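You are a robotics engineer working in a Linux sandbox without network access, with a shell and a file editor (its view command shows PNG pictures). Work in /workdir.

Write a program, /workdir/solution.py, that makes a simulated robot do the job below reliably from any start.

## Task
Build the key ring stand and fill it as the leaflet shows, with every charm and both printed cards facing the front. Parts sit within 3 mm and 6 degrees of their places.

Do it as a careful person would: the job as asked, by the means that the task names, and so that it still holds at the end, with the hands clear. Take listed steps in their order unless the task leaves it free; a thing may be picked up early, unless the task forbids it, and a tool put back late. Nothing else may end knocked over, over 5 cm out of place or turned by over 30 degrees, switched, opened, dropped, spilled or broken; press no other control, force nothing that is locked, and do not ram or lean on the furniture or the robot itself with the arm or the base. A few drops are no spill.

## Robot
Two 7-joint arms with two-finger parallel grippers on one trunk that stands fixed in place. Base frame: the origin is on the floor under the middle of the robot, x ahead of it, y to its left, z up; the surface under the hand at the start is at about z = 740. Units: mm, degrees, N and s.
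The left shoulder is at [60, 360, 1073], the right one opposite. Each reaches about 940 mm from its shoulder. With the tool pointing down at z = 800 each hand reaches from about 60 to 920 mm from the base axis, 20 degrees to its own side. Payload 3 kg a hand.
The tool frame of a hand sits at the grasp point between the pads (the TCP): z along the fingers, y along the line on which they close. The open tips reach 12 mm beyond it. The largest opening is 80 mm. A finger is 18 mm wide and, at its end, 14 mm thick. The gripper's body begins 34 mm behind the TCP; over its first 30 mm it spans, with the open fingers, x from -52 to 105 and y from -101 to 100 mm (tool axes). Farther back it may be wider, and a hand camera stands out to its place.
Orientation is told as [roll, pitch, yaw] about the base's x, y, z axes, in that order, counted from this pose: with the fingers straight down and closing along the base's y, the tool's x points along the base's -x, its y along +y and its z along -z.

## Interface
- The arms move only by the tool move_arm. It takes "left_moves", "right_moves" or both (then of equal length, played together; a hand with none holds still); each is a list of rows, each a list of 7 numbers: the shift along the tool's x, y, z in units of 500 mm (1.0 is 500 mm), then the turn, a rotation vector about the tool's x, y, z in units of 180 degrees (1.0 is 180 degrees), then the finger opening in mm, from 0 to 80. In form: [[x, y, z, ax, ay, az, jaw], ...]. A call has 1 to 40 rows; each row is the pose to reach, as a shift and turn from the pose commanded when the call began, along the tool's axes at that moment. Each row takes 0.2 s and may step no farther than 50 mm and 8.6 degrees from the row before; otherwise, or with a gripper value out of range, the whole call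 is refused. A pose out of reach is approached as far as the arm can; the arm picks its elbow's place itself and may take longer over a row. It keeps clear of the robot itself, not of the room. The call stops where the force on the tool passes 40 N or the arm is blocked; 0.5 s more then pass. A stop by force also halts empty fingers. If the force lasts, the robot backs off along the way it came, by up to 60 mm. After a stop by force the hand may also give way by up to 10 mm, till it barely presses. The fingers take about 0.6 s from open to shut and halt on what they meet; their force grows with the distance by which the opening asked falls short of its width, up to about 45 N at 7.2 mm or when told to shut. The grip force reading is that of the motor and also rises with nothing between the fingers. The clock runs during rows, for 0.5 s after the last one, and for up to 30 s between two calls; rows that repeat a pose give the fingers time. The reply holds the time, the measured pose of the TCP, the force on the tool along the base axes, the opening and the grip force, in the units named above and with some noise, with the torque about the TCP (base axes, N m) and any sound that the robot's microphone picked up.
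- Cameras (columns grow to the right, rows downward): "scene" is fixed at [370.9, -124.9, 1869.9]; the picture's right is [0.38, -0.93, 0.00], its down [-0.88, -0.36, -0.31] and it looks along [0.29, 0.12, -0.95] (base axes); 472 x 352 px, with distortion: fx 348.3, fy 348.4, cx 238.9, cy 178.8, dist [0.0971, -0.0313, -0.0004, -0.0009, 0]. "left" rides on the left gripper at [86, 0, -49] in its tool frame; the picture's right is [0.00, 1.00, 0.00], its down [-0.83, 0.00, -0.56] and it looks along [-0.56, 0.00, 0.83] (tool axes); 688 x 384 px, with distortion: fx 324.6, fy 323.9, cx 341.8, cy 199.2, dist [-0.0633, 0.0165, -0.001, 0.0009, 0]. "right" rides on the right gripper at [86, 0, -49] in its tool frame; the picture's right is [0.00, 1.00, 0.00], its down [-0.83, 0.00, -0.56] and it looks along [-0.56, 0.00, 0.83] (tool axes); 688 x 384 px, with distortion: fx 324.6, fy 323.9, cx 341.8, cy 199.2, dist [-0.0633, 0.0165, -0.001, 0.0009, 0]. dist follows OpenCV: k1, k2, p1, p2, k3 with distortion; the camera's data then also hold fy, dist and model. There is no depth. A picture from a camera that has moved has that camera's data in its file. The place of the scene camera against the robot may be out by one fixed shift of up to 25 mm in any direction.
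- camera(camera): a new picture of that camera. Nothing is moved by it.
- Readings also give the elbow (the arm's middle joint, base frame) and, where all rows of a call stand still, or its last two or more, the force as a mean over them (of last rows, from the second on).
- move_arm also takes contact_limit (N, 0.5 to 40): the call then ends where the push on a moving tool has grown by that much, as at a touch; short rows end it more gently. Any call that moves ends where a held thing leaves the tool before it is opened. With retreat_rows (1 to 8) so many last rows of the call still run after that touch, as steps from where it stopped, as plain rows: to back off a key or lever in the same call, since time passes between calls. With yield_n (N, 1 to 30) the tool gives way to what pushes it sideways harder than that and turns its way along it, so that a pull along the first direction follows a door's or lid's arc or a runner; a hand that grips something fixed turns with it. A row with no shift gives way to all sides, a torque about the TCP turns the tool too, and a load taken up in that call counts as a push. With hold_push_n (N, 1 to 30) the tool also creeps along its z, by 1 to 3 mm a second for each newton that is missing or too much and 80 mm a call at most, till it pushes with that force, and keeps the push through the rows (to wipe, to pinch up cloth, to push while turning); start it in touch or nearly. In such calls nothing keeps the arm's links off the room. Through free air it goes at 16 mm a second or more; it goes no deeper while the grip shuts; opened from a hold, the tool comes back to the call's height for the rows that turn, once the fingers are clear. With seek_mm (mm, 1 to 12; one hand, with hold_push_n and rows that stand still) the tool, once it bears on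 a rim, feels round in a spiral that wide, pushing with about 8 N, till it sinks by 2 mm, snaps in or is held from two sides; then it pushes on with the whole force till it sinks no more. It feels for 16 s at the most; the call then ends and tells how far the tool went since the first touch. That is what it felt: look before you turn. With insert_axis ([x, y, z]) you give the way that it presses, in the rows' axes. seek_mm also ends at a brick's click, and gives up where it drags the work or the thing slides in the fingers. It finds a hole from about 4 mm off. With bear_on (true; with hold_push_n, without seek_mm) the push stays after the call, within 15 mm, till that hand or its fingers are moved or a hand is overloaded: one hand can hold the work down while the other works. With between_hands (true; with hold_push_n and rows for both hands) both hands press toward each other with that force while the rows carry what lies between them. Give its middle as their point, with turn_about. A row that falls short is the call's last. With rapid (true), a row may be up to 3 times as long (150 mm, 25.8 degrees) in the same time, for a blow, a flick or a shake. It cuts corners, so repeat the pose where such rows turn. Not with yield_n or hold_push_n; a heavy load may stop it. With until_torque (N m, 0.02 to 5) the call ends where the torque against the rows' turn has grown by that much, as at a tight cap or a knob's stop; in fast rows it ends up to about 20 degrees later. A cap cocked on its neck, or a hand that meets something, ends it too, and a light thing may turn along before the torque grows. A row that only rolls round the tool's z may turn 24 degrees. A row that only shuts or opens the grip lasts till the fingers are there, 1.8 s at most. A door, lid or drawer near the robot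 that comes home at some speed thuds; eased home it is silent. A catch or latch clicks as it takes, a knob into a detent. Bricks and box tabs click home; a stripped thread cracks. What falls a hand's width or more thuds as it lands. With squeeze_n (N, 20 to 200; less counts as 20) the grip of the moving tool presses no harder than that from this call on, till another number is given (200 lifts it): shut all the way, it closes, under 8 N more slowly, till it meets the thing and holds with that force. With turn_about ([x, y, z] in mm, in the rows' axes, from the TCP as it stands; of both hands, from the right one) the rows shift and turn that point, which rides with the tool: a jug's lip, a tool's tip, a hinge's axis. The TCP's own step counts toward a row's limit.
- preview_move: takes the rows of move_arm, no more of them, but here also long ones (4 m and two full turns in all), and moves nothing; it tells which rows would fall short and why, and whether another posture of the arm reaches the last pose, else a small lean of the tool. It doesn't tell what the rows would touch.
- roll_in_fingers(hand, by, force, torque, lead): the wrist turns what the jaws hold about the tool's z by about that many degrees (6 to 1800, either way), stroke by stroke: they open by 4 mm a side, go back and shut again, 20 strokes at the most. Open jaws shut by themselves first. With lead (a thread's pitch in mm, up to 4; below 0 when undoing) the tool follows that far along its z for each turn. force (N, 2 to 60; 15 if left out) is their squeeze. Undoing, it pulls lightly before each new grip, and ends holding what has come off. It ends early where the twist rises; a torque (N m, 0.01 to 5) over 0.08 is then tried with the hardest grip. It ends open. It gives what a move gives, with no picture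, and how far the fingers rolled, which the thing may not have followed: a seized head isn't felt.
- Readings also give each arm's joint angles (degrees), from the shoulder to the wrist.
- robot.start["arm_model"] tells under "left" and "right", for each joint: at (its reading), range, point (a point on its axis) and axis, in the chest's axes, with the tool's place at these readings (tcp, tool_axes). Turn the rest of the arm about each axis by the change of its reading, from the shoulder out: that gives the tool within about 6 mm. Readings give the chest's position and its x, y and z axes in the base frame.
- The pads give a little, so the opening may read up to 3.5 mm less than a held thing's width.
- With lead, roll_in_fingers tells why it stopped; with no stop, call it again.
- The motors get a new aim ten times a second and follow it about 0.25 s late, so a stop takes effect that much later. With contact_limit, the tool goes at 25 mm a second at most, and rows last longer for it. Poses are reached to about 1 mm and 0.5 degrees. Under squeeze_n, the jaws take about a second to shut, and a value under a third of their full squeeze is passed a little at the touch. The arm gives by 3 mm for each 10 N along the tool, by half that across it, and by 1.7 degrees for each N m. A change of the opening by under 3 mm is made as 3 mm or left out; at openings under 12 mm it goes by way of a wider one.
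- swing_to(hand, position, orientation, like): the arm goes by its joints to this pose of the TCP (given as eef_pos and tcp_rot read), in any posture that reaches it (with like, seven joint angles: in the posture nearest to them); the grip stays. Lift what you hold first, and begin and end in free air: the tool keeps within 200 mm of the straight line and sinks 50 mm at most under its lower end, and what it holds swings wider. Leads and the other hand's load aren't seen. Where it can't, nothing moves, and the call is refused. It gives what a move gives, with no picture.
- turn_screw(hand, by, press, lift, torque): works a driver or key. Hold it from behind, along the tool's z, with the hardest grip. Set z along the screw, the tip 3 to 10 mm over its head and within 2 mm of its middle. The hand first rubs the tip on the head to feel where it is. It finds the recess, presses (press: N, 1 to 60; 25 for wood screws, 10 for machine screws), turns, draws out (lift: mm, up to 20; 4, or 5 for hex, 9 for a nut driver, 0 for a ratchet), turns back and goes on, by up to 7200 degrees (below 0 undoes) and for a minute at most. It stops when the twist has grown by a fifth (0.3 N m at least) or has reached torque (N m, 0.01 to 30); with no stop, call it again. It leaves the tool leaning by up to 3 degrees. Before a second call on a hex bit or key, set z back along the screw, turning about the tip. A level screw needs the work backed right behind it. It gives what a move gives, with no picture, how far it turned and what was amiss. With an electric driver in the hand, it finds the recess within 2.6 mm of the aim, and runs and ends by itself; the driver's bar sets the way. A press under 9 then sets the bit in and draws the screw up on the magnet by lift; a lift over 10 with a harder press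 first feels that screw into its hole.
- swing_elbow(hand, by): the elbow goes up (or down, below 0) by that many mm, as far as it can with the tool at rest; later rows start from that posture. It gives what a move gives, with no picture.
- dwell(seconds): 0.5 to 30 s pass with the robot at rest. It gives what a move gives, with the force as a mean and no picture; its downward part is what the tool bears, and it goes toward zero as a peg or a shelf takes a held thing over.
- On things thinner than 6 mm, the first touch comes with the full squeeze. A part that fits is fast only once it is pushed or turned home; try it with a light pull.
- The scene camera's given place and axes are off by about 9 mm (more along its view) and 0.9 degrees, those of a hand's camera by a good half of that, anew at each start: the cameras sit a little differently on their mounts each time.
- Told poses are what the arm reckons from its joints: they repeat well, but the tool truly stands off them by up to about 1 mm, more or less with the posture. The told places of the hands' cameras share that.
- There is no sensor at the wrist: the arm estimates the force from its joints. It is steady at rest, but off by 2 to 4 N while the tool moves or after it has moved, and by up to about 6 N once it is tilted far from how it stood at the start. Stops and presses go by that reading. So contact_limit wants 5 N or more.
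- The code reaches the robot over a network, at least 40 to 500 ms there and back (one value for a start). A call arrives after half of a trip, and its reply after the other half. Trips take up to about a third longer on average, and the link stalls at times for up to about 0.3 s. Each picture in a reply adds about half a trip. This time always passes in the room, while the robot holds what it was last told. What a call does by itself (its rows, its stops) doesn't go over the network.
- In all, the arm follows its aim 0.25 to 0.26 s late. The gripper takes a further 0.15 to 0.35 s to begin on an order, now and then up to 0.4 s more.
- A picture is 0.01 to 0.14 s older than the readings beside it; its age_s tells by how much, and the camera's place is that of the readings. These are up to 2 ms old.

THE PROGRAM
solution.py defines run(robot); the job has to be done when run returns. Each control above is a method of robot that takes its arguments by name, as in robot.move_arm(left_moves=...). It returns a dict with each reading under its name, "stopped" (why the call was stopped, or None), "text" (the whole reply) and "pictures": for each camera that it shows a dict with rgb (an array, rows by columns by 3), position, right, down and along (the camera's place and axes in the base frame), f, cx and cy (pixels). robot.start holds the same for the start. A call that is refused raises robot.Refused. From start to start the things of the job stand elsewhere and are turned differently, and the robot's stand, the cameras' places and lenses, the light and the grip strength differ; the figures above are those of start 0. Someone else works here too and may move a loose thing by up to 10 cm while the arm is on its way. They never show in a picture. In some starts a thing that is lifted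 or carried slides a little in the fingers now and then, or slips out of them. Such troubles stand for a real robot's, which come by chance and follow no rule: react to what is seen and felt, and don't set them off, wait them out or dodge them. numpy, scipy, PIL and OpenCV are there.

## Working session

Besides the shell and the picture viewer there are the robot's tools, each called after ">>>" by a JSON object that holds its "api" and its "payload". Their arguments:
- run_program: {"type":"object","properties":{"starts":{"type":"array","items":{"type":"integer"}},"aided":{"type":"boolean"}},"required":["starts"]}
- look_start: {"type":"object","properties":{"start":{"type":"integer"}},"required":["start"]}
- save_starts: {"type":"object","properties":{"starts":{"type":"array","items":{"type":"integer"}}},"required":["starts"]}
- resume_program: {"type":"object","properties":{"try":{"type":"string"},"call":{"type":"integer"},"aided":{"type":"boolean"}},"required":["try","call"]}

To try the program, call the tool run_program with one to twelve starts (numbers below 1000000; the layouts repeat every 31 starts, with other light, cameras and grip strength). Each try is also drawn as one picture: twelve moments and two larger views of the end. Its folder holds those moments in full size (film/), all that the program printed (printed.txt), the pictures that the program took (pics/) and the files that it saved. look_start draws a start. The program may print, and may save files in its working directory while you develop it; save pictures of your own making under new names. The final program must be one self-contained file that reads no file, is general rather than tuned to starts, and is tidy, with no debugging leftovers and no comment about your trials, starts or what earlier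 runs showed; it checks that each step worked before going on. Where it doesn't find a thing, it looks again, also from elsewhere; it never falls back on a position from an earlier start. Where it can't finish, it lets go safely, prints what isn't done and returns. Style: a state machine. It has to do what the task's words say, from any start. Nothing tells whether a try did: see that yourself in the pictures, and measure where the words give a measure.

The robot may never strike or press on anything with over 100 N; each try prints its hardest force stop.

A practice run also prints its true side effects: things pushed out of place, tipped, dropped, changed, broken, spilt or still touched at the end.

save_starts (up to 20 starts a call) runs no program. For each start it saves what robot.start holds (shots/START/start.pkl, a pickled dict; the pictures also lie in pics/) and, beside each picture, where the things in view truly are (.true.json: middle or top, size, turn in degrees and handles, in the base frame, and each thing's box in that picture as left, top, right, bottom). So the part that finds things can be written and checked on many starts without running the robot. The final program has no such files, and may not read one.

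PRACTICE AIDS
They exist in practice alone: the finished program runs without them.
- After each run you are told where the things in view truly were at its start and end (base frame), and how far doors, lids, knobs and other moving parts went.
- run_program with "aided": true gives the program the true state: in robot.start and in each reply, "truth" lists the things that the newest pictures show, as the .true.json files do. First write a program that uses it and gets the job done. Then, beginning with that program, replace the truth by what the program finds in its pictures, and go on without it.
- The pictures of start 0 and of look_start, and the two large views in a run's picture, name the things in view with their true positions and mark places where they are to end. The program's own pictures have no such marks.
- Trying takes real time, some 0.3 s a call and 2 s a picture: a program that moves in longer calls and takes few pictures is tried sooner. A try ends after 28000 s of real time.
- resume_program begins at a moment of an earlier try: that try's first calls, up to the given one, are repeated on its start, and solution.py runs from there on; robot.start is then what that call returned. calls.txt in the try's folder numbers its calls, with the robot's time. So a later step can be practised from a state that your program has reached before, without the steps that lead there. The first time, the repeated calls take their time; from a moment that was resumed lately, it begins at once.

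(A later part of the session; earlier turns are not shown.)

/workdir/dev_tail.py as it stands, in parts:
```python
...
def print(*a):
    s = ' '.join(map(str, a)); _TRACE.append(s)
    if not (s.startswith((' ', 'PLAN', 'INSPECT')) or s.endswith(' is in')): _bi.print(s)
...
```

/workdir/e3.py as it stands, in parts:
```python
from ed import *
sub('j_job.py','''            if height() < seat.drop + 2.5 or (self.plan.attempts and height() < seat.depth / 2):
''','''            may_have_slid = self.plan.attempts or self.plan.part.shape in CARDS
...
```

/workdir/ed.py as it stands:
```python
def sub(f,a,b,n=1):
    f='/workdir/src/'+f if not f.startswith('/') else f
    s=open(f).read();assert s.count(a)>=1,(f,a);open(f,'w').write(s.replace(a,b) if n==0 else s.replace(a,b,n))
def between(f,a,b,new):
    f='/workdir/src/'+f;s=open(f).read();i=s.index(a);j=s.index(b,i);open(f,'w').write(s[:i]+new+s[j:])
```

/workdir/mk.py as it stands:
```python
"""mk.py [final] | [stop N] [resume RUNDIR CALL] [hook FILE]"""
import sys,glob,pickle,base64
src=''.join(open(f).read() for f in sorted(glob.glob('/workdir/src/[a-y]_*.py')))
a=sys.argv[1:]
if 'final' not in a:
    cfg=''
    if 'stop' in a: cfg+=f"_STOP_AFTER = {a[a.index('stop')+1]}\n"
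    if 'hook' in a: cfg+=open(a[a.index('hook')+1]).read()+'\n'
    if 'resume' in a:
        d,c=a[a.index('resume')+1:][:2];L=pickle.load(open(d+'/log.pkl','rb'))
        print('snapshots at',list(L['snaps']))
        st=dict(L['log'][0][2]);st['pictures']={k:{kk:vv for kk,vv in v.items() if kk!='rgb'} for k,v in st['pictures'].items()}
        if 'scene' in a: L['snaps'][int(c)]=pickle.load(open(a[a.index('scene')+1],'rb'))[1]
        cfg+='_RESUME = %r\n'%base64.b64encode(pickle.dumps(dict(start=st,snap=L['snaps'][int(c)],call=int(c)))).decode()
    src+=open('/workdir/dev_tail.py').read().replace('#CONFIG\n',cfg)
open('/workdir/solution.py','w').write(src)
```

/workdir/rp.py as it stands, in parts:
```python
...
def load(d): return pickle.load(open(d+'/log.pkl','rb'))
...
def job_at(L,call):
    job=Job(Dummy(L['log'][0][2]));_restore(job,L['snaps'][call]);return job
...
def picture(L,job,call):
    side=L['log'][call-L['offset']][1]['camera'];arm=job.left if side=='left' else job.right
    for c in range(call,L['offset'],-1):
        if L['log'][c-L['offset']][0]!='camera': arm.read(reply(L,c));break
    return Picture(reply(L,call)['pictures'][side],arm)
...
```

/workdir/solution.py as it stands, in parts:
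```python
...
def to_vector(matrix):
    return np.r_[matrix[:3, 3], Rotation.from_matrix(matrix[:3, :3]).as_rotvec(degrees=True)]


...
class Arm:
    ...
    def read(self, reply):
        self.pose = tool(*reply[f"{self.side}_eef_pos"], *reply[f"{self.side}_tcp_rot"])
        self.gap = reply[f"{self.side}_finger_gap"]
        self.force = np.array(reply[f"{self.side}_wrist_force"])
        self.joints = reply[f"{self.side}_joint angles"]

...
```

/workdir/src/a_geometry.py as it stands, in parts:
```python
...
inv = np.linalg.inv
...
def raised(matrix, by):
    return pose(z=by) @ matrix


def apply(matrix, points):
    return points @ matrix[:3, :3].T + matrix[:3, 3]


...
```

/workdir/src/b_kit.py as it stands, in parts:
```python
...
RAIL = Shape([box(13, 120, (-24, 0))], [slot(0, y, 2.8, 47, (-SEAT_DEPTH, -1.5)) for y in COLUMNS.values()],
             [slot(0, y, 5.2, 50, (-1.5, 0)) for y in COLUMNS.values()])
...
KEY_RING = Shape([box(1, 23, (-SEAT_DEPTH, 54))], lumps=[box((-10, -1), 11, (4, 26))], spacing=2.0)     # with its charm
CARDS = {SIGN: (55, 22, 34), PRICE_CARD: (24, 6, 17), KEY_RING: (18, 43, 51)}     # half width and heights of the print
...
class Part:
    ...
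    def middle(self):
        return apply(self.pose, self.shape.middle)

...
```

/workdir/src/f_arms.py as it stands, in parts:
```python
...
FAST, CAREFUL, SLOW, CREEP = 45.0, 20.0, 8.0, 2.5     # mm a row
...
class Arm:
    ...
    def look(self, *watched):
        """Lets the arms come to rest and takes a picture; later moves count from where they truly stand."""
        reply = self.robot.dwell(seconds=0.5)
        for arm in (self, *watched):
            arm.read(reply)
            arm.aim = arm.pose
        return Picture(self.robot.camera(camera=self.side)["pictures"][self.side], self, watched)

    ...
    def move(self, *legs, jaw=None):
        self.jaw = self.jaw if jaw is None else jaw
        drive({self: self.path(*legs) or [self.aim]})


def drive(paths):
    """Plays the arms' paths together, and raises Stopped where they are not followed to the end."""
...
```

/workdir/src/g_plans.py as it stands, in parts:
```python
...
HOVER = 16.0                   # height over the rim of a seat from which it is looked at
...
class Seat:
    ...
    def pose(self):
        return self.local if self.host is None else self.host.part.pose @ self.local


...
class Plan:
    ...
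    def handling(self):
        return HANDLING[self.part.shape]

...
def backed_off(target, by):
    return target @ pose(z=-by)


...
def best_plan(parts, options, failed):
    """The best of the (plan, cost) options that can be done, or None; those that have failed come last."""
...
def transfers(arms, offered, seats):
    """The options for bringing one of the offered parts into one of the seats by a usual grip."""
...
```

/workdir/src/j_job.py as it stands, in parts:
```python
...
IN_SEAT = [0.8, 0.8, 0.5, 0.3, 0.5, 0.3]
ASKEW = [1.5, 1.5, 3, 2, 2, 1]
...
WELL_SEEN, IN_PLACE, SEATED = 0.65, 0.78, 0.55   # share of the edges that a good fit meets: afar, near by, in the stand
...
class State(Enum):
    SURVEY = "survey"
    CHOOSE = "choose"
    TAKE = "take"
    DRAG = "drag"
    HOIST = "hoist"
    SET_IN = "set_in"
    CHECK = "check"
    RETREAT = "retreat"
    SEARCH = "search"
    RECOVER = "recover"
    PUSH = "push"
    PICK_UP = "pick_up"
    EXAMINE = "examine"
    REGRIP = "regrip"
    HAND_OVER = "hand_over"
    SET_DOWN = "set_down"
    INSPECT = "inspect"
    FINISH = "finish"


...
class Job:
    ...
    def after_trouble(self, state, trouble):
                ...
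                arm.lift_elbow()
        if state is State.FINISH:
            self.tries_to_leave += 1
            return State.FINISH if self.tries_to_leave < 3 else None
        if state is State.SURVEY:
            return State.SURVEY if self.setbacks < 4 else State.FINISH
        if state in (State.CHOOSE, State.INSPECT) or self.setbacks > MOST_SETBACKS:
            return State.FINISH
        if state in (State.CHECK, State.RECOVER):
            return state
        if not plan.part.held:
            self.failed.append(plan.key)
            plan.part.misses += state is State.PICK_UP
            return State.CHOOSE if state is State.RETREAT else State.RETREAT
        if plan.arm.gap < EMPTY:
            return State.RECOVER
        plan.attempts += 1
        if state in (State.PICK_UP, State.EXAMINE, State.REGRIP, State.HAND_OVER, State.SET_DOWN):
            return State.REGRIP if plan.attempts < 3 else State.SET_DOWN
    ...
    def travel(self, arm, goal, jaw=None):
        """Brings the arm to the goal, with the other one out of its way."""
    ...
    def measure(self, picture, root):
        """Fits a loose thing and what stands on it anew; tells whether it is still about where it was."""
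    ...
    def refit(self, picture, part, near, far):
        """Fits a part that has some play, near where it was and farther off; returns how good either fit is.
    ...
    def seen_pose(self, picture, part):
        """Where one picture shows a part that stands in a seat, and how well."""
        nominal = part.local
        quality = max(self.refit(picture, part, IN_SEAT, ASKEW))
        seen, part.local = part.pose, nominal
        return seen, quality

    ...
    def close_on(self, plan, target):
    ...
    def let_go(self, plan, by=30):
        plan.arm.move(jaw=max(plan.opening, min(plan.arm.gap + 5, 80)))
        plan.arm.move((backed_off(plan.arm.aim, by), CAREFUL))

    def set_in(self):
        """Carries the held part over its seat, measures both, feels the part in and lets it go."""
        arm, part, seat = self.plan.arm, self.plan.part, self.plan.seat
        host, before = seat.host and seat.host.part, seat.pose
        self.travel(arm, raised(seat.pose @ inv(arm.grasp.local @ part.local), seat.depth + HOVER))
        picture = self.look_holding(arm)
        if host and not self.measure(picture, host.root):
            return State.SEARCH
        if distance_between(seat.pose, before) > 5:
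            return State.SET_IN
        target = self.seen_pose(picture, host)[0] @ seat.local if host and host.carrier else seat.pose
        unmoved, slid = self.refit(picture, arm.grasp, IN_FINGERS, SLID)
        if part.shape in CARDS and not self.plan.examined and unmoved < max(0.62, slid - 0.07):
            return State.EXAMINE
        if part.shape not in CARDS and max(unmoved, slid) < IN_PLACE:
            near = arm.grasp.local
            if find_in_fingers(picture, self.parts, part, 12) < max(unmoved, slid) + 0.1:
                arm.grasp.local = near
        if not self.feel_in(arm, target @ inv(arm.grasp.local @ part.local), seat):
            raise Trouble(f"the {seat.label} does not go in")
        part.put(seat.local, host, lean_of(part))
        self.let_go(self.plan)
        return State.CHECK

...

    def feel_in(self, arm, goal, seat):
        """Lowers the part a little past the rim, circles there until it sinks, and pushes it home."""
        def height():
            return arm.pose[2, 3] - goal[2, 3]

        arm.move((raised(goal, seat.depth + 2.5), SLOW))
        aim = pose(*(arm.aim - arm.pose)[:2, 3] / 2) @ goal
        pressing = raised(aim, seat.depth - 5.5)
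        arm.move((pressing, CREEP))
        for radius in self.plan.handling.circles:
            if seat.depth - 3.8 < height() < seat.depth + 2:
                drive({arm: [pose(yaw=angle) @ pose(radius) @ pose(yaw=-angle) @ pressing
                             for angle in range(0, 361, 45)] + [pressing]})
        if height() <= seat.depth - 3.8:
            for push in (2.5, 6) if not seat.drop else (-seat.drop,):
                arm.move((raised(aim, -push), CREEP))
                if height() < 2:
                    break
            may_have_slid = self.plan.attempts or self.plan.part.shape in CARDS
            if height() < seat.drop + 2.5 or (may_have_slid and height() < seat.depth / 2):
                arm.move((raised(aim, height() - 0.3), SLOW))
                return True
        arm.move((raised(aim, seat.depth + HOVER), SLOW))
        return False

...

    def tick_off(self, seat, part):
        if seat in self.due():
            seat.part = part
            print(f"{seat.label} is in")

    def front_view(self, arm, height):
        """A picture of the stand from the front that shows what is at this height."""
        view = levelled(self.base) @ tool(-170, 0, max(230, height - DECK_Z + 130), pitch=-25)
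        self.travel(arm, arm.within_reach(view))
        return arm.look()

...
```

```bash
cd /workdir && sed -n 775,840p runs/049_start236/trace.txt | grep -v " cam " | cut -c1-150; echo ...; sed -n 1236,1282p runs/049_start236/trace.txt | grep -v " cam " | cut -c1-150; python - <<'E'
from rp import *
L=load('runs/049_start236')
print(sorted(L['snaps']))
E
```

```text
    #365 578s move r n1 [ 651.3 -156.2  890.9] e [ 0.2 -0.1  0.3  0.2  0.1 -0.2] F [-0.7  0.2 -0.9] gap 14.0 0.0 
    #366 580s move r n3 [ 651.4 -160.6  920.3] e [ 0.6 -0.3 -0.   0.2  0.1 -0.2] F [-2.7  0.9 -0.3] gap 14.0 0.0 
  [check]
    #367 584s move r n16 [486.8 -48.3 999.3] e [ 0.7 -0.3  0.3  0.3 -0.  -0.1] F [-2.2  2.1 -2.5] gap 14.0 0.0 
    #368 585s dwel r n0 [486.8 -48.3 999.4] e [ 0.7 -0.3  0.4  0.2  0.1 -0. ] F [-2.   1.7 -3.1] gap 14.0 0.0 
      fit base [ 0.17 -0.04  0.3  -0.15 -0.08 -0.26]
      support base 0.81
      fit red [ 0.17 -1.2   0.49  0.19  0.02 -0.01]
      support red 0.74
      fit red [ 0.14 -0.48  1.01  2.22  0.13 -0.04]
      support red 0.99
  [choose]
PLAN @369 right red -> red key ring in row 2 [  0. -27.  39.] [-0.    0.94 -0.34] 2
  [take]
    #370 591s move r n26 [ 648.7 -196.5  884.8] e [-0.3 -0.5 -0.1 -0.1 -0.1 -0.1] F [ 1.2 -1.1 -2.6] gap 14.0 0.0 
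    #371 592s dwel r n0 [ 648.6 -196.   885.2] e [-0.4 -0.   0.3 -0.2 -0.  -0.2] F [ 1.1 -1.5 -2.7] gap 14.0 0.1 
      fit base [ 0.46 -0.21 -0.33 -0.04  0.06  0.36]
      support base 0.87
      fit rail [ 0.49 -0.39  0.09  0.08 -0.16 -0.22]
      support rail 0.41
      fit rail [ 1.54 -1.73  5.52  2.57  1.54 -1.17]
      support rail 0.96
    #373 594s move r n5 [ 651.5 -171.8  874.2] e [-0.3 -0.1 -0.   0.1 -0.   0.1] F [ 1.7 -1.9 -3.3] gap 14.0 0.0 
    #374 596s move r n1 [ 651.4 -171.9  874.3] e [-0.4 -0.2  0.1  0.1 -0.   0.1] F [ 1.5 -1.9 -3.2] gap 1.2 28.9 
    #375 597s move r n5 [ 651.8 -171.7  902.3] e [-0.  -0.   0.1  0.1 -0.   0.1] F [ 2.  -0.9 -2.5] gap 1.2 29.3 
  [set_in]
    #376 598s move r n3 [ 653.9 -111.4  901.7] e [-0.3  0.2 -0.1  0.2  0.1  0.1] F [ 0.6 -2.2 -3.6] gap 1.2 28.8 
    #377 600s dwel r n0 [ 654.  -111.5  901.7] e [-0.2  0.1 -0.1  0.2  0.  -0. ] F [ 0.6 -2.  -3.6] gap 1.2 29.3 
      fit base [ 0.55  0.36 -0.75  0.15 -0.1   0.15]
      support base 0.87
      fit rail [-0.39  0.02  0.02  0.    0.   -0.27]
      support rail 0.39
      fit rail [ 1.22 -0.5   3.64  3.22  0.08 -1.46]
      support rail 0.96
      fit grasp [ 0.18  0.42  0.34 -0.18 -0.04 -0.04]
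      support red 0.98
      fit grasp [ 0.17  0.42  0.37 -0.18 -0.07 -0.04]
      support red 0.98
    #379 601s move r n3 [ 653.7 -114.6  887.9] e [-0.2 -0.  -0.2 -0.1 -0.2  0.2] F [ 1.4 -1.2 -3.6] gap 1.2 29.1 
    #380 603s move r n5 [ 653.8 -114.7  880.5] e [-0.3 -0.1  0.4 -0.1 -0.2  0.2] F [ 0.3 -1.5 -2.9] gap 1.2 29.1 
    #381 605s move r n5 [ 654.5 -115.   876.5] e [ 0.4 -0.4  5.4  0.1 -0.3  0.2] F [-1.1 -1.7  8.3] gap 1.2 28.8 
    #382 606s move r n3 [ 655.1 -115.1  876.3] e [ 1.  -0.5  8.7  0.3 -0.4  0.2] F [-2.5 -2.6 17.3] gap 1.2 29.2 
    #383 607s move r n3 [ 654.3 -114.6  877. ] e [ 0.2 -0.   1.  -0.1 -0.3  0.2] F [ 0.9 -1.5 -0.1] gap 1.2 28.9 
    #384 608s move r n1 [ 654.2 -115.3  875.8] e [ 0.1 -0.7 -0.2  0.1  0.1  0.1] F [ 1.5  0.  -2.2] gap 14.0 0.1 
    #385 610s move r n3 [ 652.6 -143.6  884.9] e [ 0.4 -0.3  0.3  0.1  0.1  0.1] F [-0.9 -1.6 -1.9] gap 14.0 0.0 
  [check]
    #386 611s move r n5 [ 652.  -143.2  954.5] e [-0.2  0.1 -0.1  0.1  0.1  0.1] F [ 0.6 -1.2 -4. ] gap 14.0 0.0 
    #387 614s swin r n0 [ 439.3 -344.8 1060.1] e [-212.9 -201.5  105.5  -59.2  -55.5   79.5] F [-1.1  0.7 -2.3] gap 14.0 0.1 
    #388 615s swin r n0 [ 439.6 -344.7 1060. ] e [ 0.3  0.1 -0.1 -0.   0.1 -0. ] F [-1.   0.5 -2.3] gap 14.0 0.0 
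    #389 617s move r n8 [487.3 -48.5 999.6] e [ 0.   0.2  0.6  0.2 -0.2 -0.1] F [-1.5  0.  -2.4] gap 14.0 0.0 
    #390 618s dwel r n0 [487.4 -48.7 999.7] e [ 0.1 -0.   0.7  0.3 -0.2 -0. ] F [-1.8  0.1 -2.5] gap 14.0 0.0 
      fit base [-0.6   0.33  0.17 -0.07 -0.09 -0.42]
      support base 0.82
      fit red [ 0.1  -0.99  0.17  0.15  0.02  0.  ]
      support red 0.52
      fit red [ 0.74  0.06  2.25  3.    0.71 -0.02]
      support red 0.91
red key ring in row 2 is in
  [choose]
PLAN @391 left red -> white key ring in row 2 [  0. -11.  52.] [ 0.  0. -1.] 2
  [take]
    #392 621s move r n7 [ 640.6 -240.2 1060.2] e [ 0.6 -0.2  0.2  0.1  0.1 -0.1] F [-2.2  1.3 -2. ] gap 14.0 0.0 
...
  [choose]
PLAN @571 left blue -> blue key ring in row 2 [ 0. 27. 39.] [-0.   -0.94 -0.34] 2
  [take]
    #572 934s move l n26 [661.3  84.8 883.7] e [-1.4  0.2 -0.6 -0.3  0.2  0.1] F [ 5.7 -2.3 -0.9] gap 14.4 0.1 
    #573 935s dwel l n0 [661.2  84.9 883.9] e [-1.5  0.3 -0.4 -0.2  0.2  0.2] F [ 5.6 -2.3 -1.2] gap 14.4 0.0 
      fit base [-0.34  0.48  0.13 -0.08 -0.02  0.21]
      support base 0.85
      fit rail [ 0.1  -0.19 -0.15  0.26 -0.02 -0.18]
      support rail 0.44
      fit rail [ 2.24 -1.1   5.44  3.21 -0.85 -2.25]
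      support rail 0.57
    #575 937s move l n5 [661.2  57.3 873.7] e [ 0.1  0.7 -0.6  0.  -0.   0.2] F [ 5.5 -1.6 -0.6] gap 14.4 0.1 
    #576 938s move l n1 [661.4  57.2 873.9] e [ 0.3  0.6 -0.4  0.  -0.   0.2] F [ 5.3 -1.6 -0.4] gap 1.2 29.1 
    #577 940s move l n5 [661.4  57.  901.9] e [ 0.3  0.4 -0.4  0.  -0.1  0.2] F [ 6.  -0.6 -2.1] gap 1.2 29.0 
  [set_in]
    #578 941s move l n3 [658.    1.4 901.4] e [-0.1  0.7 -0.2  0.3 -0.1 -0. ] F [ 5.1 -1.5 -1.5] gap 1.2 29.5 
    #579 942s dwel l n0 [658.    1.4 901.4] e [-0.1  0.7 -0.2  0.3 -0.1  0.1] F [ 4.5 -2.1 -0.5] gap 1.2 29.0 
      fit base [ 0.07  0.54  0.15  0.03 -0.07  0.15]
      support base 0.86
      fit rail [ 0.11 -0.32  0.07  0.08  0.6  -0.05]
      support rail 0.81
      fit rail [-0.28  0.22  1.09  0.3   1.28  0.29]
      support rail 0.87
      fit grasp [-0.01  0.27 -0.05 -0.01  0.01  0.02]
      support blue 0.79
      fit grasp [ 0.57  0.24 -1.62 -0.03  0.47  0.03]
      support blue 0.8
    #581 944s move l n3 [659.3  -0.1 888.7] e [ 0.5 -0.7  0.3 -0.2  0.1 -0.1] F [ 3.7 -2.1 -1.9] gap 1.2 29.2 
    #582 946s move l n5 [658.9   1.  880.5] e [ 0.4  0.1  0.1 -0.2  0.1 -0.1] F [ 5.4 -2.6  1.1] gap 1.2 29.1 
    #583 948s move l n5 [659.1   1.  871. ] e [ 0.6  0.1 -0.4 -0.2  0.1 -0.1] F [ 4.8 -2.3 -0.2] gap 1.2 28.5 
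    #584 948s move l n1 [659.    0.9 870.2] e [ 0.5  0.  -0.5 -0.2  0.1 -0.1] F [ 3.7 -2.1 -0.5] gap 1.2 29.0 
    #585 950s move l n1 [659.    0.9 870.5] e [ 0.5  0.  -0.2 -0.2  0.1 -0.1] F [ 4.6 -1.6 -1.1] gap 14.0 0.1 
    #586 951s move l n3 [660.3  28.8 880.9] e [ 0.5 -0.2 -0.1 -0.2  0.1 -0.1] F [ 5.2 -3.3 -1.5] gap 14.0 0.0 
  [check]
    #587 956s move l n26 [486.1 -47.3 999.4] e [ 0.3  0.4  0.4 -0.2 -0.1  0.1] F [ 1.7 -0.9  0.7] gap 14.0 0.1 
    #588 958s dwel l n0 [486.2 -47.2 999.3] e [ 0.4  0.5  0.3 -0.3  0.   0.1] F [ 1.5 -0.7  0.8] gap 14.0 0.2 
      fit base [ 0.01 -1.17  0.14 -0.07  0.02 -0.31]
      support base 0.88
      fit blue [-0.01 -0.39 -0.01  0.01 -0.02 -0.01]
      support blue 0.96
      fit blue [-0.03 -0.45  0.1  -0.01 -0.24 -0.11]
      support blue 0.96
blue key ring in row 2 is in
  [choose]
[25, 47, 57, 98, 110, 129, 146, 163, 180, 197, 236, 254, 274, 292, 311, 329, 369, 391, 412, 449, 469, 489, 509, 553, 571, 589, 621, 639, 657, 675]
```

```bash
cd /workdir && cat > t84.py <<'E'
from rp import *
import sys
for d in sys.argv[1:]:
    L=load(d);out=[];prev=None
    for c in sorted(L['snaps']):
        if L['log'][c-L['offset']][0]!='camera': continue
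        job=job_at(L,c)
        cards={i:p.carrier for i,p in enumerate(job.parts) if p.shape is KEY_RING and p.carrier is not None and p.carrier.shape is RAIL}
        now={i:(job.parts.index(r),job.parts[i].local[1,3].round()) for i,r in cards.items()}
        new=[i for i in now if prev is None or prev.get(i)!=now[i]];prev=now
        if not new: continue
        rail=cards[new[0]];p=picture(L,job,c)
        nominal=rail.local
        q=job.refit(p,rail,IN_SEAT,ASKEW);seen=rail.pose;rail.local=nominal
        ends=np.array([[0,85,0],[0,-85,0]])
        rise=(apply(seen,ends)-apply(rail.pose,ends))[:,2]
        out.append(f"{c}:r{1+int(round(nominal[0,3]/48))+1} {rise.max():.1f} {q[0]:.2f}/{q[1]:.2f}")
    print(d[-3:],' | '.join(out),flush=True)
E
(timeout 250 python t84.py runs/049_start236 runs/049_start222 runs/049_start235 runs/048_start214 & timeout 250 python t84.py runs/049_start227 runs/049_start224 runs/049_start243 runs/048_start219; wait)
```

```text
227 211:r1 0.3 0.94/0.94 | 231:r1 0.2 0.92/0.92 | 249:r1 -0.1 0.93/0.92 | 267:r1 0.3 0.83/0.84 | 285:r2 0.1 0.84/0.83 | 305:r2 -0.0 0.73/0.71 | 325:r2 0.3 0.71/0.60 | 351:r3 -0.0 0.87/0.89 | 371:r3 0.0 0.86/0.85 | 389:r2 -0.0 0.73/0.59 | 407:r2 0.3 0.83/0.70 | 425:r2 -0.0 0.66/0.57 | 443:r2 -0.0 0.64/0.47 | 474:r3 0.1 0.79/0.79 | 492:r3 0.0 0.79/0.80 | 510:r2 0.5 0.61/0.63
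236 274:r1 -0.0 0.95/0.94 | 292:r1 0.6 0.96/0.95 | 311:r1 0.2 0.89/0.89 | 329:r1 0.6 0.90/0.89 | 369:r2 8.3 0.46/0.88 | 391:r2 9.0 0.49/0.85 | 412:r2 8.7 0.44/0.84 | 449:r3 -0.0 0.87/0.88 | 469:r2 8.8 0.46/0.84 | 489:r3 0.4 0.79/0.81 | 509:r2 9.1 0.51/0.82 | 571:r2 9.3 0.46/0.82 | 589:r2 -0.1 0.77/0.77 | 621:r2 -0.1 0.76/0.76 | 639:r3 0.1 0.80/0.83 | 657:r3 -0.0 0.73/0.73 | 675:r2 -0.2 0.74/0.75
224 241:r1 -0.0 0.94/0.94 | 259:r1 0.2 0.96/0.96 | 279:r1 0.5 0.92/0.90 | 297:r1 0.4 0.87/0.87 | 315:r2 0.1 0.89/0.89 | 335:r2 0.2 0.89/0.89 | 355:r2 0.0 0.81/0.81 | 375:r3 0.1 0.84/0.84 | 395:r3 0.2 0.82/0.86 | 413:r2 0.1 0.72/0.72 | 431:r2 0.0 0.77/0.76 | 449:r2 -0.0 0.79/0.78 | 467:r2 -0.0 0.74/0.74 | 485:r3 0.2 0.86/0.86 | 503:r3 0.2 0.77/0.77 | 521:r2 -0.1 0.73/0.73
222 224:r1 0.3 0.93/0.93 | 242:r1 0.4 0.87/0.86 | 282:r1 0.2 0.90/0.90 | 300:r1 0.1 0.87/0.86 | 318:r2 -0.0 0.66/0.71 | 338:r2 0.3 0.80/0.86 | 358:r2 0.1 0.67/0.64 | 378:r3 0.0 0.90/0.89 | 398:r2 0.3 0.62/0.67 | 418:r3 0.1 0.83/0.84 | 438:r2 0.3 0.65/0.65 | 471:r2 0.2 0.65/0.63 | 503:r2 0.2 0.67/0.66 | 535:r2 0.2 0.64/0.63 | 553:r3 0.0 0.77/0.79 | 571:r3 0.1 0.76/0.76 | 644:r2 0.5 0.64/0.58
243 227:r1 0.1 0.94/0.94 | 245:r1 0.4 0.91/0.90 | 265:r1 0.3 0.91/0.89 | 283:r1 0.2 0.85/0.83 | 301:r2 -0.1 0.78/0.81 | 321:r2 0.1 0.89/0.86 | 341:r2 -0.0 0.78/0.78 | 361:r3 -0.0 0.83/0.83 | 395:r3 -0.0 0.88/0.88 | 413:r2 0.1 0.79/0.79 | 431:r2 0.2 0.84/0.84 | 449:r2 -0.0 0.69/0.67 | 467:r2 -0.2 0.68/0.67 | 485:r3 -0.2 0.84/0.84 | 505:r3 0.1 0.73/0.74 | 523:r2 -0.1 0.65/0.60
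235 223:r1 0.1 0.94/0.92 | 241:r1 0.3 0.88/0.88 | 261:r1 0.1 0.88/0.88 | 279:r1 0.2 0.74/0.74 | 297:r2 -0.2 0.82/0.81 | 317:r2 -0.0 0.74/0.76 | 337:r2 0.0 0.73/0.73 | 357:r3 -0.0 0.87/0.87 | 377:r2 0.0 0.82/0.82 | 397:r3 -0.1 0.86/0.87 | 417:r2 0.1 0.83/0.79 | 435:r2 0.2 0.74/0.71 | 453:r2 -0.2 0.64/0.65 | 471:r2 -0.1 0.65/0.77 | 489:r3 -0.2 0.75/0.74 | 507:r3 -0.1 0.74/0.71 | 525:r2 0.6 0.78/0.78
219 201:r1 0.1 0.94/0.93 | 219:r1 0.5 0.88/0.88 | 237:r1 0.2 0.88/0.84 | 255:r1 -0.0 0.80/0.81 | 275:r2 -0.0 0.82/0.84 | 295:r2 -0.0 0.74/0.74 | 315:r2 -0.1 0.77/0.77 | 335:r3 -0.1 0.84/0.84 | 355:r2 0.3 0.83/0.82 | 375:r3 -0.1 0.84/0.83 | 395:r2 0.1 0.81/0.81 | 413:r2 -0.1 0.76/0.78 | 431:r2 0.2 0.78/0.78 | 449:r2 0.2 0.66/0.65 | 467:r3 -0.0 0.88/0.88 | 485:r3 0.1 0.90/0.79 | 503:r2 0.1 0.67/0.69
214 216:r1 0.4 0.95/0.94 | 234:r1 0.5 0.91/0.87 | 254:r1 0.3 0.83/0.83 | 272:r1 0.3 0.79/0.77 | 290:r2 0.2 0.82/0.82 | 310:r2 0.2 0.85/0.86 | 347:r2 0.1 0.78/0.78 | 367:r3 0.1 0.85/0.86 | 387:r3 -0.0 0.90/0.90 | 406:r2 0.1 0.79/0.76 | 424:r2 0.0 0.82/0.81 | 442:r2 -0.2 0.68/0.71 | 460:r2 -0.3 0.71/0.70 | 478:r3 0.1 0.89/0.87 | 496:r3 0.2 0.77/0.75 | 514:r2 -0.0 0.69/0.69
```

```bash
cd /workdir && python - <<'E'
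from ed import *
J='j_job.py'
sub(J,'''    CHECK = "check"
''','''    CHECK = "check"
    PRESS_HOME = "press_home"
''')
sub(J,'''        if state in (State.CHECK, State.RECOVER):
            return state
''','''        if state in (State.CHECK, State.PRESS_HOME, State.RECOVER):
            return State.RECOVER if state is State.RECOVER else State.CHECK
''')
sub(J,'''        if not self.feel_in(arm, target @ inv(arm.grasp.local @ part.local), seat):
            raise Trouble''','''        goal = target @ inv(arm.grasp.local @ part.local)
        if not self.feel_in(self.plan, goal):
            arm.move((raised(goal, seat.depth + HOVER), SLOW))
            raise Trouble''')
between(J,'''    def feel_in(self, arm, goal, seat):''','''    def tick_off(''','''    def feel_in(self, plan, goal):
        """Lowers the part a little past the rim, circles there until it sinks, and pushes it home."""
        def height():
            return arm.pose[2, 3] - goal[2, 3]

        arm, seat = plan.arm, plan.seat
        arm.move((raised(goal, seat.depth + 2.5), SLOW))
        aim = pose(*(arm.aim - arm.pose)[:2, 3] / 2) @ goal
        pressing = raised(aim, seat.depth - 5.5)
        arm.move((pressing, CREEP))
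        for radius in plan.handling.circles:
            if seat.depth - 3.8 < height() < seat.depth + 2:
                drive({arm: [pose(yaw=angle) @ pose(radius) @ pose(yaw=-angle) @ pressing
                             for angle in range(0, 361, 45)] + [pressing]})
        if height() <= seat.depth - 3.8:
            for push in (2.5, 6) if not seat.drop else (-seat.drop,):
                arm.move((raised(aim, -push), CREEP))
                if height() < 2:
                    break
            may_have_slid = plan.attempts or plan.part.shape in CARDS
            if height() < seat.drop + 2.5 or (may_have_slid and height() < seat.depth / 2):
                arm.move((raised(aim, height() - 0.3), SLOW))
                return True
        return False

    def check(self):
        """Makes sure from a picture that the part sits in its seat; for a card only one from the front will do."""
        arm, part, seat = self.plan.arm, self.plan.part, self.plan.seat
        if seat is part.origin and part.root is not self.base:
            return State.CHOOSE
        if part.shape in CARDS or self.astray(arm.look(), [part]):
            picture = self.front_view(arm, part.middle[2])
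            astray = self.astray(picture, [part])
            self.relay = next(filter(None, self.plans_for_rails(picture)), None)
            if self.relay or astray:
                return State.PRESS_HOME if self.relay else State.RECOVER
        self.tick_off(seat, part)
        return State.CHOOSE

    def plans_for_rails(self, picture):
        """A card that meets the rim can lever the rail's far end off its side; a card there then serves as a handle."""
        for seat in self.seats:
            rail, cards = seat.part, [part for part in self.parts if seat.part and part.carrier is seat.part]
            if seat.wants == "rail" and cards and rail.misses < 4:
                seen, quality = self.seen_pose(picture, rail)
                lifts = {card: ((seen - rail.pose) @ card.local)[2, 3] for card in cards}
                for card in sorted(cards, key=lifts.get, reverse=True):
                    if quality > WELL_SEEN and lifts[card] > 4.5:
                        plan = best_plan(self.parts, transfers(self.arms, [card], [None]), self.failed)
                        yield plan and replace(plan, seat=seat)

    def press_home(self):
        """Leads the lifted end of a rail back over its side, and pushes it down."""
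        plan, arm, rail = self.relay, self.relay.arm, self.relay.seat.part
        rail.misses += 1
        self.travel(arm, backed_off(plan.taking, 40), jaw=plan.opening)
        picture = arm.look()
        self.measure(picture, self.base)
        try:
            self.close_on(plan, self.seen_pose(picture, rail)[0] @ inv(rail.pose) @ plan.taking)
            self.feel_in(plan, plan.taking)
        finally:
            self.let_go(plan, 40)
        return State.CHECK

''')
E
cat > t85.py <<'E'
from rp import *
import sys
for d in sys.argv[1:]:
    L=load(d);out=[]
    for c in sorted(L['snaps']):
        if L['log'][c-L['offset']][0]!='camera': continue
        job=job_at(L,c)
        if not any(p.shape is KEY_RING and p.root is job.base for p in job.parts): continue
        p=picture(L,job,c)
        P=list(job.plans_for_rails(p))
        worst=0
        for s in job.seats[3:6]:
            seen,q=job.seen_pose(p,s.part);worst=max(worst,*[((seen-s.part.pose)@pose(0,y))[2,3] for y in (-85,85)])
        out.append(f"{c}:{worst:.1f}"+''.join(f" [{x and (x.arm.side,x.part.name,x.seat.label,x.grip.pose[:3,3].round().tolist())}]" for x in P))
    print(d[-3:],' | '.join(out),flush=True)
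E
(timeout 280 python t85.py runs/049_start236 runs/049_start222 runs/049_start235 runs/048_start214 runs/048_start212 & timeout 280 python t85.py runs/049_start227 runs/049_start224 runs/049_start243 runs/048_start219 runs/047_start209; wait); sed -n 98,140p dev_tail.py
```

```text
227 211:0.3 | 231:0.2 | 249:0.1 | 267:0.3 | 285:0.2 | 305:0.0 | 325:0.3 | 351:0.2 | 371:0.2 | 389:0.3 | 407:0.3 | 425:0.2 | 443:0.2 | 474:0.2 | 492:0.1 | 510:0.5
236 274:0.1 | 292:0.6 | 311:0.2 | 329:0.6 | 369:8.3 | 391:9.0 | 412:8.7 | 449:9.0 | 469:8.8 | 489:8.8 | 509:9.1 | 571:9.3 [('left', 'blue', 'rail 2', [0.0, 11.0, 52.0])] | 589:0.3 | 621:0.2 | 639:0.3 | 657:0.3 | 675:0.2
224 241:0.1 | 259:0.2 | 279:0.5 | 297:0.4 | 315:0.4 | 335:0.2 | 355:0.5 | 375:0.3 | 395:0.3 | 413:0.2 | 431:0.3 | 449:0.2 | 467:0.1 | 485:0.3 | 503:0.2 | 521:0.2
222 224:0.3 | 242:0.4 | 282:0.2 | 300:0.2 | 318:0.3 | 338:0.3 | 358:0.2 | 378:0.4 | 398:0.3 | 418:0.3 | 438:0.3 | 471:0.2 | 503:0.2 | 535:0.2 | 553:0.3 | 571:0.4 | 590:0.0 | 644:0.5
243 227:0.1 | 245:0.4 | 265:0.3 | 283:0.2 | 301:0.2 | 321:0.1 | 341:0.2 | 361:0.3 | 395:0.5 | 413:0.1 | 431:0.2 | 449:0.1 | 467:0.1 | 485:0.1 | 505:0.2 | 523:0.3
235 223:0.1 | 241:0.3 | 261:0.2 | 279:0.2 | 297:0.2 | 317:0.2 | 337:0.2 | 357:0.2 | 377:0.1 | 397:0.1 | 417:0.1 | 435:0.3 | 453:0.2 | 471:0.2 | 489:0.3 | 507:0.4 | 525:0.6
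219 201:0.1 | 219:0.5 | 237:0.2 | 255:0.0 | 275:0.0 | 295:0.0 | 315:0.0 | 335:0.2 | 355:0.3 | 375:0.1 | 395:0.2 | 413:0.3 | 431:0.2 | 449:0.2 | 467:0.1 | 485:0.3 | 503:0.1
214 216:0.4 | 234:0.5 | 254:0.3 | 272:0.3 | 290:0.2 | 310:0.2 | 347:0.2 | 367:0.2 | 387:0.2 | 406:0.2 | 424:0.0 | 442:0.1 | 460:0.1 | 478:0.2 | 496:0.2 | 514:0.3
209 242:0.2 | 260:0.2 | 280:0.5 | 298:0.3 | 317:0.3 | 359:0.2 | 379:0.1 | 399:0.3 | 419:0.3 | 439:0.3 | 457:0.3 | 475:0.5 | 493:0.4 | 511:0.2 | 529:0.3 | 547:0.4 | 565:0.2
212 270:0.1 | 288:0.2 | 308:0.2 | 326:0.1 | 344:0.3 | 364:0.3 | 384:0.1 | 404:0.5 | 424:0.4 | 459:0.4 | 477:0.6 | 495:0.6 | 513:0.5 | 531:0.2 | 551:0.2 | 569:0.3
_VERBOSE = [False]; _OFFSET = 0; _RESUME = None; _STOP_AFTER = None; _HOOK = None
#CONFIG
def run(robot):
    global _OFFSET
    snaps = {}
    res = _pickle.loads(_b64.b64decode(_RESUME)) if _RESUME else None
    R = _Logged(robot, res['start'] if res else robot.start)
    job = R.job = Job(R)
    if res:
        _restore(job, res['snap']); _OFFSET = res['call']
    count = [0]
    for st in State:
        def wrap(name, f):
            def g():
                if name == 'survey' and res and not snaps:
                    return State.CHOOSE
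                _VERBOSE[0] = name != 'survey'
                if name == 'choose':
                    try: snaps[len(R.log) - 1 + _OFFSET] = _snapshot(job)
                    except Exception as e: print('no snapshot', e)
                    count[0] += 1
                    if _STOP_AFTER and count[0] > _STOP_AFTER: return None
                print(f"  [{name}]")
                r = f()
                if name == 'recover':
                    p = job.plan.part; print('FOUND', p.name, 'fallen' if p.fallen else 'seated', p.middle.round(), 'x', p.pose[:3, 0], 'z', p.pose[:3, 2])
                if r in (State.TAKE, State.PICK_UP, State.HAND_OVER, State.PUSH) or name == 'regrip':
                    p = job.relay if r is State.HAND_OVER else job.plan
                    print(f"PLAN @{len(R.log)-1+_OFFSET}", p.arm.side, p.part.name, '->', p.seat.label if p.seat else 'drag' if p.drag else 'push' if isinstance(p, Push) else 'scoop' if p.sweep else 'free', *([] if p.seat or p.drag or p.part.held else [p.entry[:3, 3].round(), p.entry[:3, 2]]),
                          np.round(p.grip.pose[:3, 3]), p.grip.pose[:3, 2], p.grip.width)
                return r
            return g
        setattr(job, st.value, wrap(st.value, getattr(job, st.value)))
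    if _HOOK: _HOOK(job, R)
    try:
        job.run()
    except Exception:
        print(_tb.format_exc())
    finally:
        if getattr(robot, 'replay', False) is not True:
            _pickle.dump(dict(log=R.log, snaps=snaps, offset=_OFFSET, resumed=res), open('log.pkl', 'wb'))
        print('END', R.t)
        if getattr(robot, 'replay', False) is not True: open('trace.txt', 'w').write('\n'.join(_TRACE) + '\n')
```

```bash
cd /workdir && cat > h4.py <<'E'
def _HOOK(job, R):
    rng = np.random.default_rng(int(R.start['left_eef_pos'][0] * 10))
    row, end, outer, way = int(rng.integers(3)), int(rng.choice([-1, 1])), rng.random() < .6, int(rng.choice([-1, 1]))
    colour = {(1, True): 'yellow', (1, False): 'blue', (-1, True): 'white', (-1, False): 'red'}[end, outer]
    inner, state = job.choose, {}
    def choose():
        if 'rail' not in state:
            rail = state['rail'] = job.seats[3 + row]
            card = next(s for s in job.seats if s.host is rail and s.wants == colour)
            rail.after, card.after, card.by_way_of = tuple(job.seats[:2]), (rail,), None
            job.seats = [*job.seats[:2], rail, card]
            print('VARIANT', row, colour, way)
        seat = state['rail']
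        if seat.part and 'levered' not in state:
            state['levered'] = 1
            rail = seat.part
            plan = best_plan(job.parts, transfers(job.arms, [rail], [None]), [])
            arm, taking = plan.arm, plan.taking
            job.travel(arm, backed_off(taking, 30), jaw=plan.opening)
            job.measure(arm.look(), job.base); taking = plan.taking
            job.close_on(plan, taking)
            pivot = rail.pose @ pose(0, -end * 89, -24)
            def at(roll, yaw): return pivot @ pose(roll=end * roll, yaw=way * yaw) @ inv(pivot) @ taking
            arm.move((at(2, 0), CREEP), (at(3.8, 0), CREEP), (at(3.8, 1.7), CREEP), (at(3.0, 1.7), CREEP))
            job.let_go(plan)
            seen, q = job.seen_pose(arm.look(), rail)
            print('LEVERED', to_vector(inv(rail.pose) @ seen).round(1), round(q, 2))
        return inner()
    job.choose = choose
    press = job.press_home
    def press_home():
        print('PRESS', job.relay.part.name, job.relay.arm.side); return press()
    job.press_home = press_home
E
python mk.py hook h4.py && python -c "import ast;ast.parse(open('solution.py').read())"
```

```text
(no output)
```

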